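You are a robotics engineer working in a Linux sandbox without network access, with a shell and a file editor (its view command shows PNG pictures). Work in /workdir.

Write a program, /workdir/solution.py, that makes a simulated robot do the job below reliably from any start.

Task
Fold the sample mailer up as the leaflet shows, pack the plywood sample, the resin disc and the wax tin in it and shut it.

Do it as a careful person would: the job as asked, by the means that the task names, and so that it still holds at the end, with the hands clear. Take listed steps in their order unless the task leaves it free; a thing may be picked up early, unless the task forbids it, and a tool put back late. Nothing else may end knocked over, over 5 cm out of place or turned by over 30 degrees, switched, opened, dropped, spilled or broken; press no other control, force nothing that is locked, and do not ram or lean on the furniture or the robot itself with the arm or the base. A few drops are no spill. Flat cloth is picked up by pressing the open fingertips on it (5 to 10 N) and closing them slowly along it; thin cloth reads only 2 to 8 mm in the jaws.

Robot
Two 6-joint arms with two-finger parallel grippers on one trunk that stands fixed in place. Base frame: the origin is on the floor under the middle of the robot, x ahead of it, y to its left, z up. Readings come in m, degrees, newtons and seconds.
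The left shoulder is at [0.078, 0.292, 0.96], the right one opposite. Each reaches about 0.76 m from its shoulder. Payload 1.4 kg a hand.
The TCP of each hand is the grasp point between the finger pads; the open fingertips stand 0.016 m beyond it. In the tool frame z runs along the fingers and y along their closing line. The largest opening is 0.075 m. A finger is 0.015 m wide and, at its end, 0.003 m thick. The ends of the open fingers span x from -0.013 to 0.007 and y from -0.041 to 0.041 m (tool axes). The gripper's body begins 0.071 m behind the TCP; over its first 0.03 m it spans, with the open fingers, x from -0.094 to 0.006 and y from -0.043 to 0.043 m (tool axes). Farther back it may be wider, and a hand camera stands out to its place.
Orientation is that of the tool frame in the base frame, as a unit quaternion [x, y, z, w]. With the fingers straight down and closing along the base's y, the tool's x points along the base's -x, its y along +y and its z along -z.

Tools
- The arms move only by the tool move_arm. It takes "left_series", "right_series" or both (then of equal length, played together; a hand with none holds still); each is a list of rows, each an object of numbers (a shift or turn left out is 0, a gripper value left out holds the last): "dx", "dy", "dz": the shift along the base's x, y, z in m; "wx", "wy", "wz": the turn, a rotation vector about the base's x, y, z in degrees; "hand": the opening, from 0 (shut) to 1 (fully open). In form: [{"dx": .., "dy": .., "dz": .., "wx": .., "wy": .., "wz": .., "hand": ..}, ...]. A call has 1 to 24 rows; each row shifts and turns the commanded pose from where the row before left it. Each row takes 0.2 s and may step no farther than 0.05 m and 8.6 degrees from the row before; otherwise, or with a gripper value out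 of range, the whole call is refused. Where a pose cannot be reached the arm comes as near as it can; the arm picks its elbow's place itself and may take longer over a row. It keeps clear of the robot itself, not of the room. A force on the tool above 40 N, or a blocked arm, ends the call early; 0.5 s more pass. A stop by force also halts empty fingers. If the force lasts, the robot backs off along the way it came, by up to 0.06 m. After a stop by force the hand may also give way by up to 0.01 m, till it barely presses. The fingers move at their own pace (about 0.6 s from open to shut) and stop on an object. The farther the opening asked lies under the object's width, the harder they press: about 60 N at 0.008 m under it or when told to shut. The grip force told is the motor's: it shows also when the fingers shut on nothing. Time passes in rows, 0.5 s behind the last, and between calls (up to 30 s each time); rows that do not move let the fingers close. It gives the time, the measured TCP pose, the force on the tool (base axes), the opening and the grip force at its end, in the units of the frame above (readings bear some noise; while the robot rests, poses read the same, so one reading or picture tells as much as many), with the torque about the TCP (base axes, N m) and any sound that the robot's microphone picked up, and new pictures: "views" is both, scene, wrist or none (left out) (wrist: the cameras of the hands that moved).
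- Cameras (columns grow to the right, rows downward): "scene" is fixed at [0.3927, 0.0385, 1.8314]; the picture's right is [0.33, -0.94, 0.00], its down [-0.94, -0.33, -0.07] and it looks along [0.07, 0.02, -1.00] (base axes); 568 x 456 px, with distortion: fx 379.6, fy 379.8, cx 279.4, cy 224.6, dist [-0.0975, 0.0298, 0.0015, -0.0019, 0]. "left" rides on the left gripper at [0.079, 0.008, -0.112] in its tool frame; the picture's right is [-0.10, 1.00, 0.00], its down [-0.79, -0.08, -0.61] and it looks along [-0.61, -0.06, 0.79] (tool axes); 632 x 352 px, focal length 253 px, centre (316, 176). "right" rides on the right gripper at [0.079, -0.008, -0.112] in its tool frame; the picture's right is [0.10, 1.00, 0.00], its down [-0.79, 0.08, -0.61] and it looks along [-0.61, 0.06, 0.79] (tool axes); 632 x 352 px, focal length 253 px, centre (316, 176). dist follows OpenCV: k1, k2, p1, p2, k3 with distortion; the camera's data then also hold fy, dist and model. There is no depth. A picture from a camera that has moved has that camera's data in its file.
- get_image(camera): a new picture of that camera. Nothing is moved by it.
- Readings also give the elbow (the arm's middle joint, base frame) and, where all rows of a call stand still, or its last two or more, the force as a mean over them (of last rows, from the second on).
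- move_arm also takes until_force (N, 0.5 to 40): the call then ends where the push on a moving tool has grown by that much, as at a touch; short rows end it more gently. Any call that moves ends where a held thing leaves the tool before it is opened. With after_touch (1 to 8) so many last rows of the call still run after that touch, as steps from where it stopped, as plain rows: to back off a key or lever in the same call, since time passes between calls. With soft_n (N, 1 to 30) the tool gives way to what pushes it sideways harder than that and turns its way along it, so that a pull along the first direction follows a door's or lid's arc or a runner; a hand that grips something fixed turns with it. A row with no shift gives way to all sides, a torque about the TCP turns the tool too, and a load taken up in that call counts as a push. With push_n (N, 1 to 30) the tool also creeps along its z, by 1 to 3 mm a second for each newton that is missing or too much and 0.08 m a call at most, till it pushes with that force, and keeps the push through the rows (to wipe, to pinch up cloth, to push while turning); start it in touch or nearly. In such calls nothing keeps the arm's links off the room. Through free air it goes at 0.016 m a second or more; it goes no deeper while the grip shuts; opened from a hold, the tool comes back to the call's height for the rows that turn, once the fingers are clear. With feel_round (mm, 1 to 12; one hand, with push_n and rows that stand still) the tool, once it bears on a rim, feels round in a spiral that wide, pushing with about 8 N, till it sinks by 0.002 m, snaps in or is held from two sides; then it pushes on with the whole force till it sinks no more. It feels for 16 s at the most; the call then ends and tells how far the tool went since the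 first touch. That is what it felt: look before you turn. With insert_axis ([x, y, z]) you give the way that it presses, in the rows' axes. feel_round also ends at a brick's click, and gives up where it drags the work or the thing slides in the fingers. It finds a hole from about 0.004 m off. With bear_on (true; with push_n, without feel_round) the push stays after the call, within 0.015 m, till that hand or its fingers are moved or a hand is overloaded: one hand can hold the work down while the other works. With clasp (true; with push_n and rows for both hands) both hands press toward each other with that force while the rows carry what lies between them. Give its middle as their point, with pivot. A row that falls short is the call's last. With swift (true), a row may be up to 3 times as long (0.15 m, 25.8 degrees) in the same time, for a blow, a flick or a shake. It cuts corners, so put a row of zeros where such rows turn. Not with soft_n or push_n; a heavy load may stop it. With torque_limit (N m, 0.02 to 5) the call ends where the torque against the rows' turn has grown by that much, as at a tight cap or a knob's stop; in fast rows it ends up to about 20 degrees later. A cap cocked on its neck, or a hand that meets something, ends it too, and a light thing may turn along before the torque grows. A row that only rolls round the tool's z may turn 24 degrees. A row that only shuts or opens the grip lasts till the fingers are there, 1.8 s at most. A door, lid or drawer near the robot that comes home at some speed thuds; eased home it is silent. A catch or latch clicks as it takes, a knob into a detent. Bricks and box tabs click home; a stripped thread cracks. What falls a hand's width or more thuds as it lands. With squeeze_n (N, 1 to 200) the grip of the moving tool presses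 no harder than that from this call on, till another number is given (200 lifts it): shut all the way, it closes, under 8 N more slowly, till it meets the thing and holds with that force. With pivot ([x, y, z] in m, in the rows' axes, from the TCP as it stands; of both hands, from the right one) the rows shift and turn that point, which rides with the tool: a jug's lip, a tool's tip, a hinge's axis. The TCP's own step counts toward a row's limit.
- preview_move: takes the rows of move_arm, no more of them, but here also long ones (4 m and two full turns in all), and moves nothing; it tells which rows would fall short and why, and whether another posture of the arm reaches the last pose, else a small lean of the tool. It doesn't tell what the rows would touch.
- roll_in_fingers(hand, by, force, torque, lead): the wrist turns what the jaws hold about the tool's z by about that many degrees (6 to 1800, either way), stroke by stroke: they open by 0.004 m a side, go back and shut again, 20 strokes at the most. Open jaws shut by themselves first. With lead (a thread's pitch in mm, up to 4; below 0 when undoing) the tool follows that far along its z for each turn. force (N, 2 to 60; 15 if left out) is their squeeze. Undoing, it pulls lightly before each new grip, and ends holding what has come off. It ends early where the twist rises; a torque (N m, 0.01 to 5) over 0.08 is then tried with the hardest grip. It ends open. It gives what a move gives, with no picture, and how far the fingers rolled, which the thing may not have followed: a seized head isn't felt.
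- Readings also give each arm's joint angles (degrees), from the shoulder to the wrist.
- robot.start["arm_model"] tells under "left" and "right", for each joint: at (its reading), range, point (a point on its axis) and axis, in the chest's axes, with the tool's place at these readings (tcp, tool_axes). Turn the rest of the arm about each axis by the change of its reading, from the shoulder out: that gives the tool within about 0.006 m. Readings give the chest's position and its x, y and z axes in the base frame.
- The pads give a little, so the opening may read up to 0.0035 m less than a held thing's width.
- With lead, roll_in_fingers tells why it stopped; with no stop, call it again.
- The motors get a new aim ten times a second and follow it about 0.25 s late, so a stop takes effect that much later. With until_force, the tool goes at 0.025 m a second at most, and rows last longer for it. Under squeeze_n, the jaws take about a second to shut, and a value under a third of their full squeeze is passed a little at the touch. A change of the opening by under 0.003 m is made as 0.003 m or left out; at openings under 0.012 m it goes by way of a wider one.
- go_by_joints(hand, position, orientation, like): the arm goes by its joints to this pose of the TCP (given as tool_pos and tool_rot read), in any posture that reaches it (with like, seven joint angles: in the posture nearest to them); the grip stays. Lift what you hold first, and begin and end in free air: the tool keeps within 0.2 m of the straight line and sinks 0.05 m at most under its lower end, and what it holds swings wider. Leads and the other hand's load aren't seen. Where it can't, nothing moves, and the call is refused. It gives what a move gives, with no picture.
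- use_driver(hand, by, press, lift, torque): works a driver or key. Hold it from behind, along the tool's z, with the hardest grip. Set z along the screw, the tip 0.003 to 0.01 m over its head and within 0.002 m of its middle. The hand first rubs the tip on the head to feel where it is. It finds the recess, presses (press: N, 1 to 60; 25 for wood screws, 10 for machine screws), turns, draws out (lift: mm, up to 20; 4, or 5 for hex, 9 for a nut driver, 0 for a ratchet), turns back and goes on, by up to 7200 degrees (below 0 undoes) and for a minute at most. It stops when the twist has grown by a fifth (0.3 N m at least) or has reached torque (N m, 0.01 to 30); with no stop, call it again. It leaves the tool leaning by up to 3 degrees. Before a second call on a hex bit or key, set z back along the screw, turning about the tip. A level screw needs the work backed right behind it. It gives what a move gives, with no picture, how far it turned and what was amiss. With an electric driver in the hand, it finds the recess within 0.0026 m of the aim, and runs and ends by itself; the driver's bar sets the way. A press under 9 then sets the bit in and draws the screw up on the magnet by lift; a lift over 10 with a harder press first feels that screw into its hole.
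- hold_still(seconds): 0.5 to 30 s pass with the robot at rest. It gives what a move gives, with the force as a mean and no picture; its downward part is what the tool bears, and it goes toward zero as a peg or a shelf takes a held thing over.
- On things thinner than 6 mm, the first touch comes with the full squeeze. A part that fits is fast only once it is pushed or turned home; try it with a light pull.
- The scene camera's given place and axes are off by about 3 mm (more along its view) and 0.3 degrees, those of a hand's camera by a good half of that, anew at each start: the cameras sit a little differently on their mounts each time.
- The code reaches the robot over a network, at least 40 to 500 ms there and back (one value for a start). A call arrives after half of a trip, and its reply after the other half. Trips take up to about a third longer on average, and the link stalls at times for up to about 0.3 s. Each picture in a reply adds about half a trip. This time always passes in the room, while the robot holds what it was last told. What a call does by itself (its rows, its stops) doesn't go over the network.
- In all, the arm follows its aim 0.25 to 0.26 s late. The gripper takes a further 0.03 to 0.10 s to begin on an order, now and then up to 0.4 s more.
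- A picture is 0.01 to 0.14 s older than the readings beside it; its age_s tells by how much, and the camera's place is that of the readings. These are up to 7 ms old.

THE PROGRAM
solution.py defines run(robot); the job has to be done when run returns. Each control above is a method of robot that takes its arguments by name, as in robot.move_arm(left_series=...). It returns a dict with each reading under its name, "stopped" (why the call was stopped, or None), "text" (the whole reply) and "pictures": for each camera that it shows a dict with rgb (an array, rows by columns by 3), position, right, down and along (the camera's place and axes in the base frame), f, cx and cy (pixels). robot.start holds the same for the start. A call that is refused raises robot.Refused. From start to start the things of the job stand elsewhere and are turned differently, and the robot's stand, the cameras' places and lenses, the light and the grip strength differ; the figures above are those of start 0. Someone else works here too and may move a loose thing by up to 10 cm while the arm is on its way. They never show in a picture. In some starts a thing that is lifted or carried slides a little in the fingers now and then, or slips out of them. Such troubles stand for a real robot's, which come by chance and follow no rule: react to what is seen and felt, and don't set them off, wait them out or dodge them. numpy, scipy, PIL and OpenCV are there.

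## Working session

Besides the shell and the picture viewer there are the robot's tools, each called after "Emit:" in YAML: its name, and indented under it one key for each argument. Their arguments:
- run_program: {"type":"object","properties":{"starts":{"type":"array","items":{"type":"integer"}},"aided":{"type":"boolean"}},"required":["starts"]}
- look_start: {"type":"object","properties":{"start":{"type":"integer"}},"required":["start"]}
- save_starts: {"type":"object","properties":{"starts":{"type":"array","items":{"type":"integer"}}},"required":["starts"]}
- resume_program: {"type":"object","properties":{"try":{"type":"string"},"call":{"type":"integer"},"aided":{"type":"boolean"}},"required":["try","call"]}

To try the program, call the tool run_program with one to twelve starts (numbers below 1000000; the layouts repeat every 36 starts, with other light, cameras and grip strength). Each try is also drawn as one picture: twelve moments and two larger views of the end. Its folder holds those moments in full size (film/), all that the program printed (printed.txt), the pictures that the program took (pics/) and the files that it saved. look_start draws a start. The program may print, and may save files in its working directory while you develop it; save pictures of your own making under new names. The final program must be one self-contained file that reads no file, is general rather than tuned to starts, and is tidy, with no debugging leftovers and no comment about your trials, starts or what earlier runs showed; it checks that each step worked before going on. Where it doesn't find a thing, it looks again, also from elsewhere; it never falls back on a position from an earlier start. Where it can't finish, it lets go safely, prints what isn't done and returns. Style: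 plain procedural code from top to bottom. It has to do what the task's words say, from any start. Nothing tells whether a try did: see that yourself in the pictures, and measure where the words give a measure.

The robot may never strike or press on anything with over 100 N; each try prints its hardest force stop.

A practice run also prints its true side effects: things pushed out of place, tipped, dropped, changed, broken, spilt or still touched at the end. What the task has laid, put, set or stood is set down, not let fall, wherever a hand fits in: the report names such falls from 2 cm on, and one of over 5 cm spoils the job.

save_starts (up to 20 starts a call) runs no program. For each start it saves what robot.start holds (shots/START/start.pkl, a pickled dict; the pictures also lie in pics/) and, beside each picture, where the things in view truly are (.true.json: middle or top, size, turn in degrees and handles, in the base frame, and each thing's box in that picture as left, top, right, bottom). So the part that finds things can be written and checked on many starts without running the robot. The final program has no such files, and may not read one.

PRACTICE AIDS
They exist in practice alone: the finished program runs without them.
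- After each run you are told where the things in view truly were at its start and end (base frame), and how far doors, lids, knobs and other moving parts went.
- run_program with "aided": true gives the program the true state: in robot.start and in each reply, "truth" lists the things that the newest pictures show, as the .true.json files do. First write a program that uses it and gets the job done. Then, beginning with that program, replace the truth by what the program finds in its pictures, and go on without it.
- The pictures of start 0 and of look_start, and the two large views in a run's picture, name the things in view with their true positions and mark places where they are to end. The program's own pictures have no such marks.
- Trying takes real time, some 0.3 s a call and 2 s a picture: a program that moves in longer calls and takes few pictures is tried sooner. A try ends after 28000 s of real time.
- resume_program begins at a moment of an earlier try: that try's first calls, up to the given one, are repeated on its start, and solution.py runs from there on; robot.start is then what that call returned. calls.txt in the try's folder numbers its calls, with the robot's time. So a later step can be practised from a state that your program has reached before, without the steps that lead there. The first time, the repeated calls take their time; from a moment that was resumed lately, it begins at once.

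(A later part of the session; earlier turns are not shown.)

View /workdir/v/a.png

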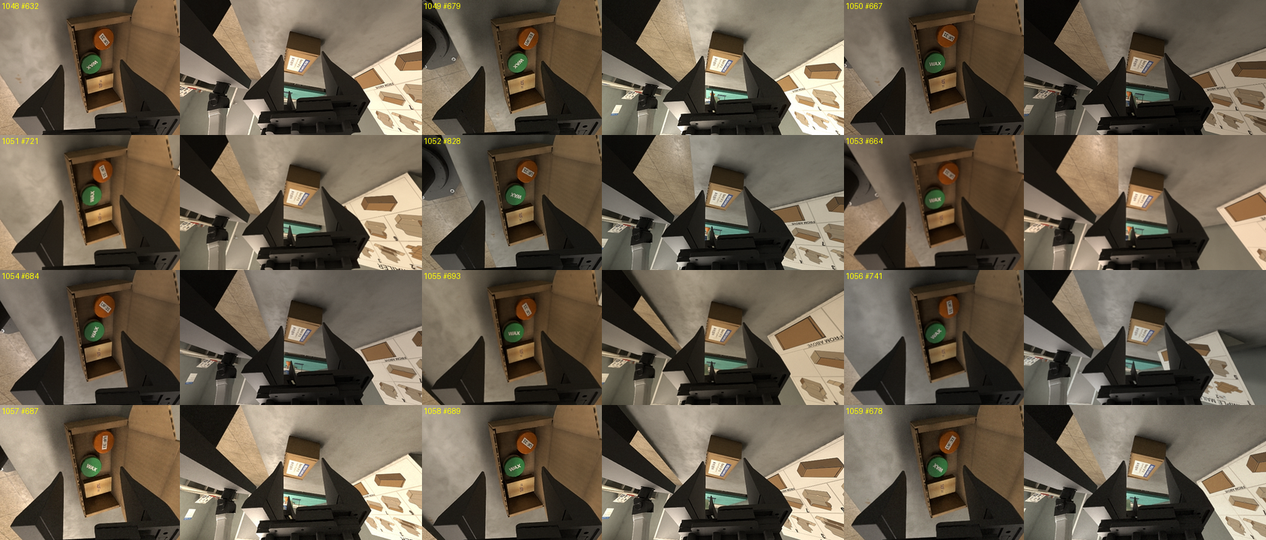

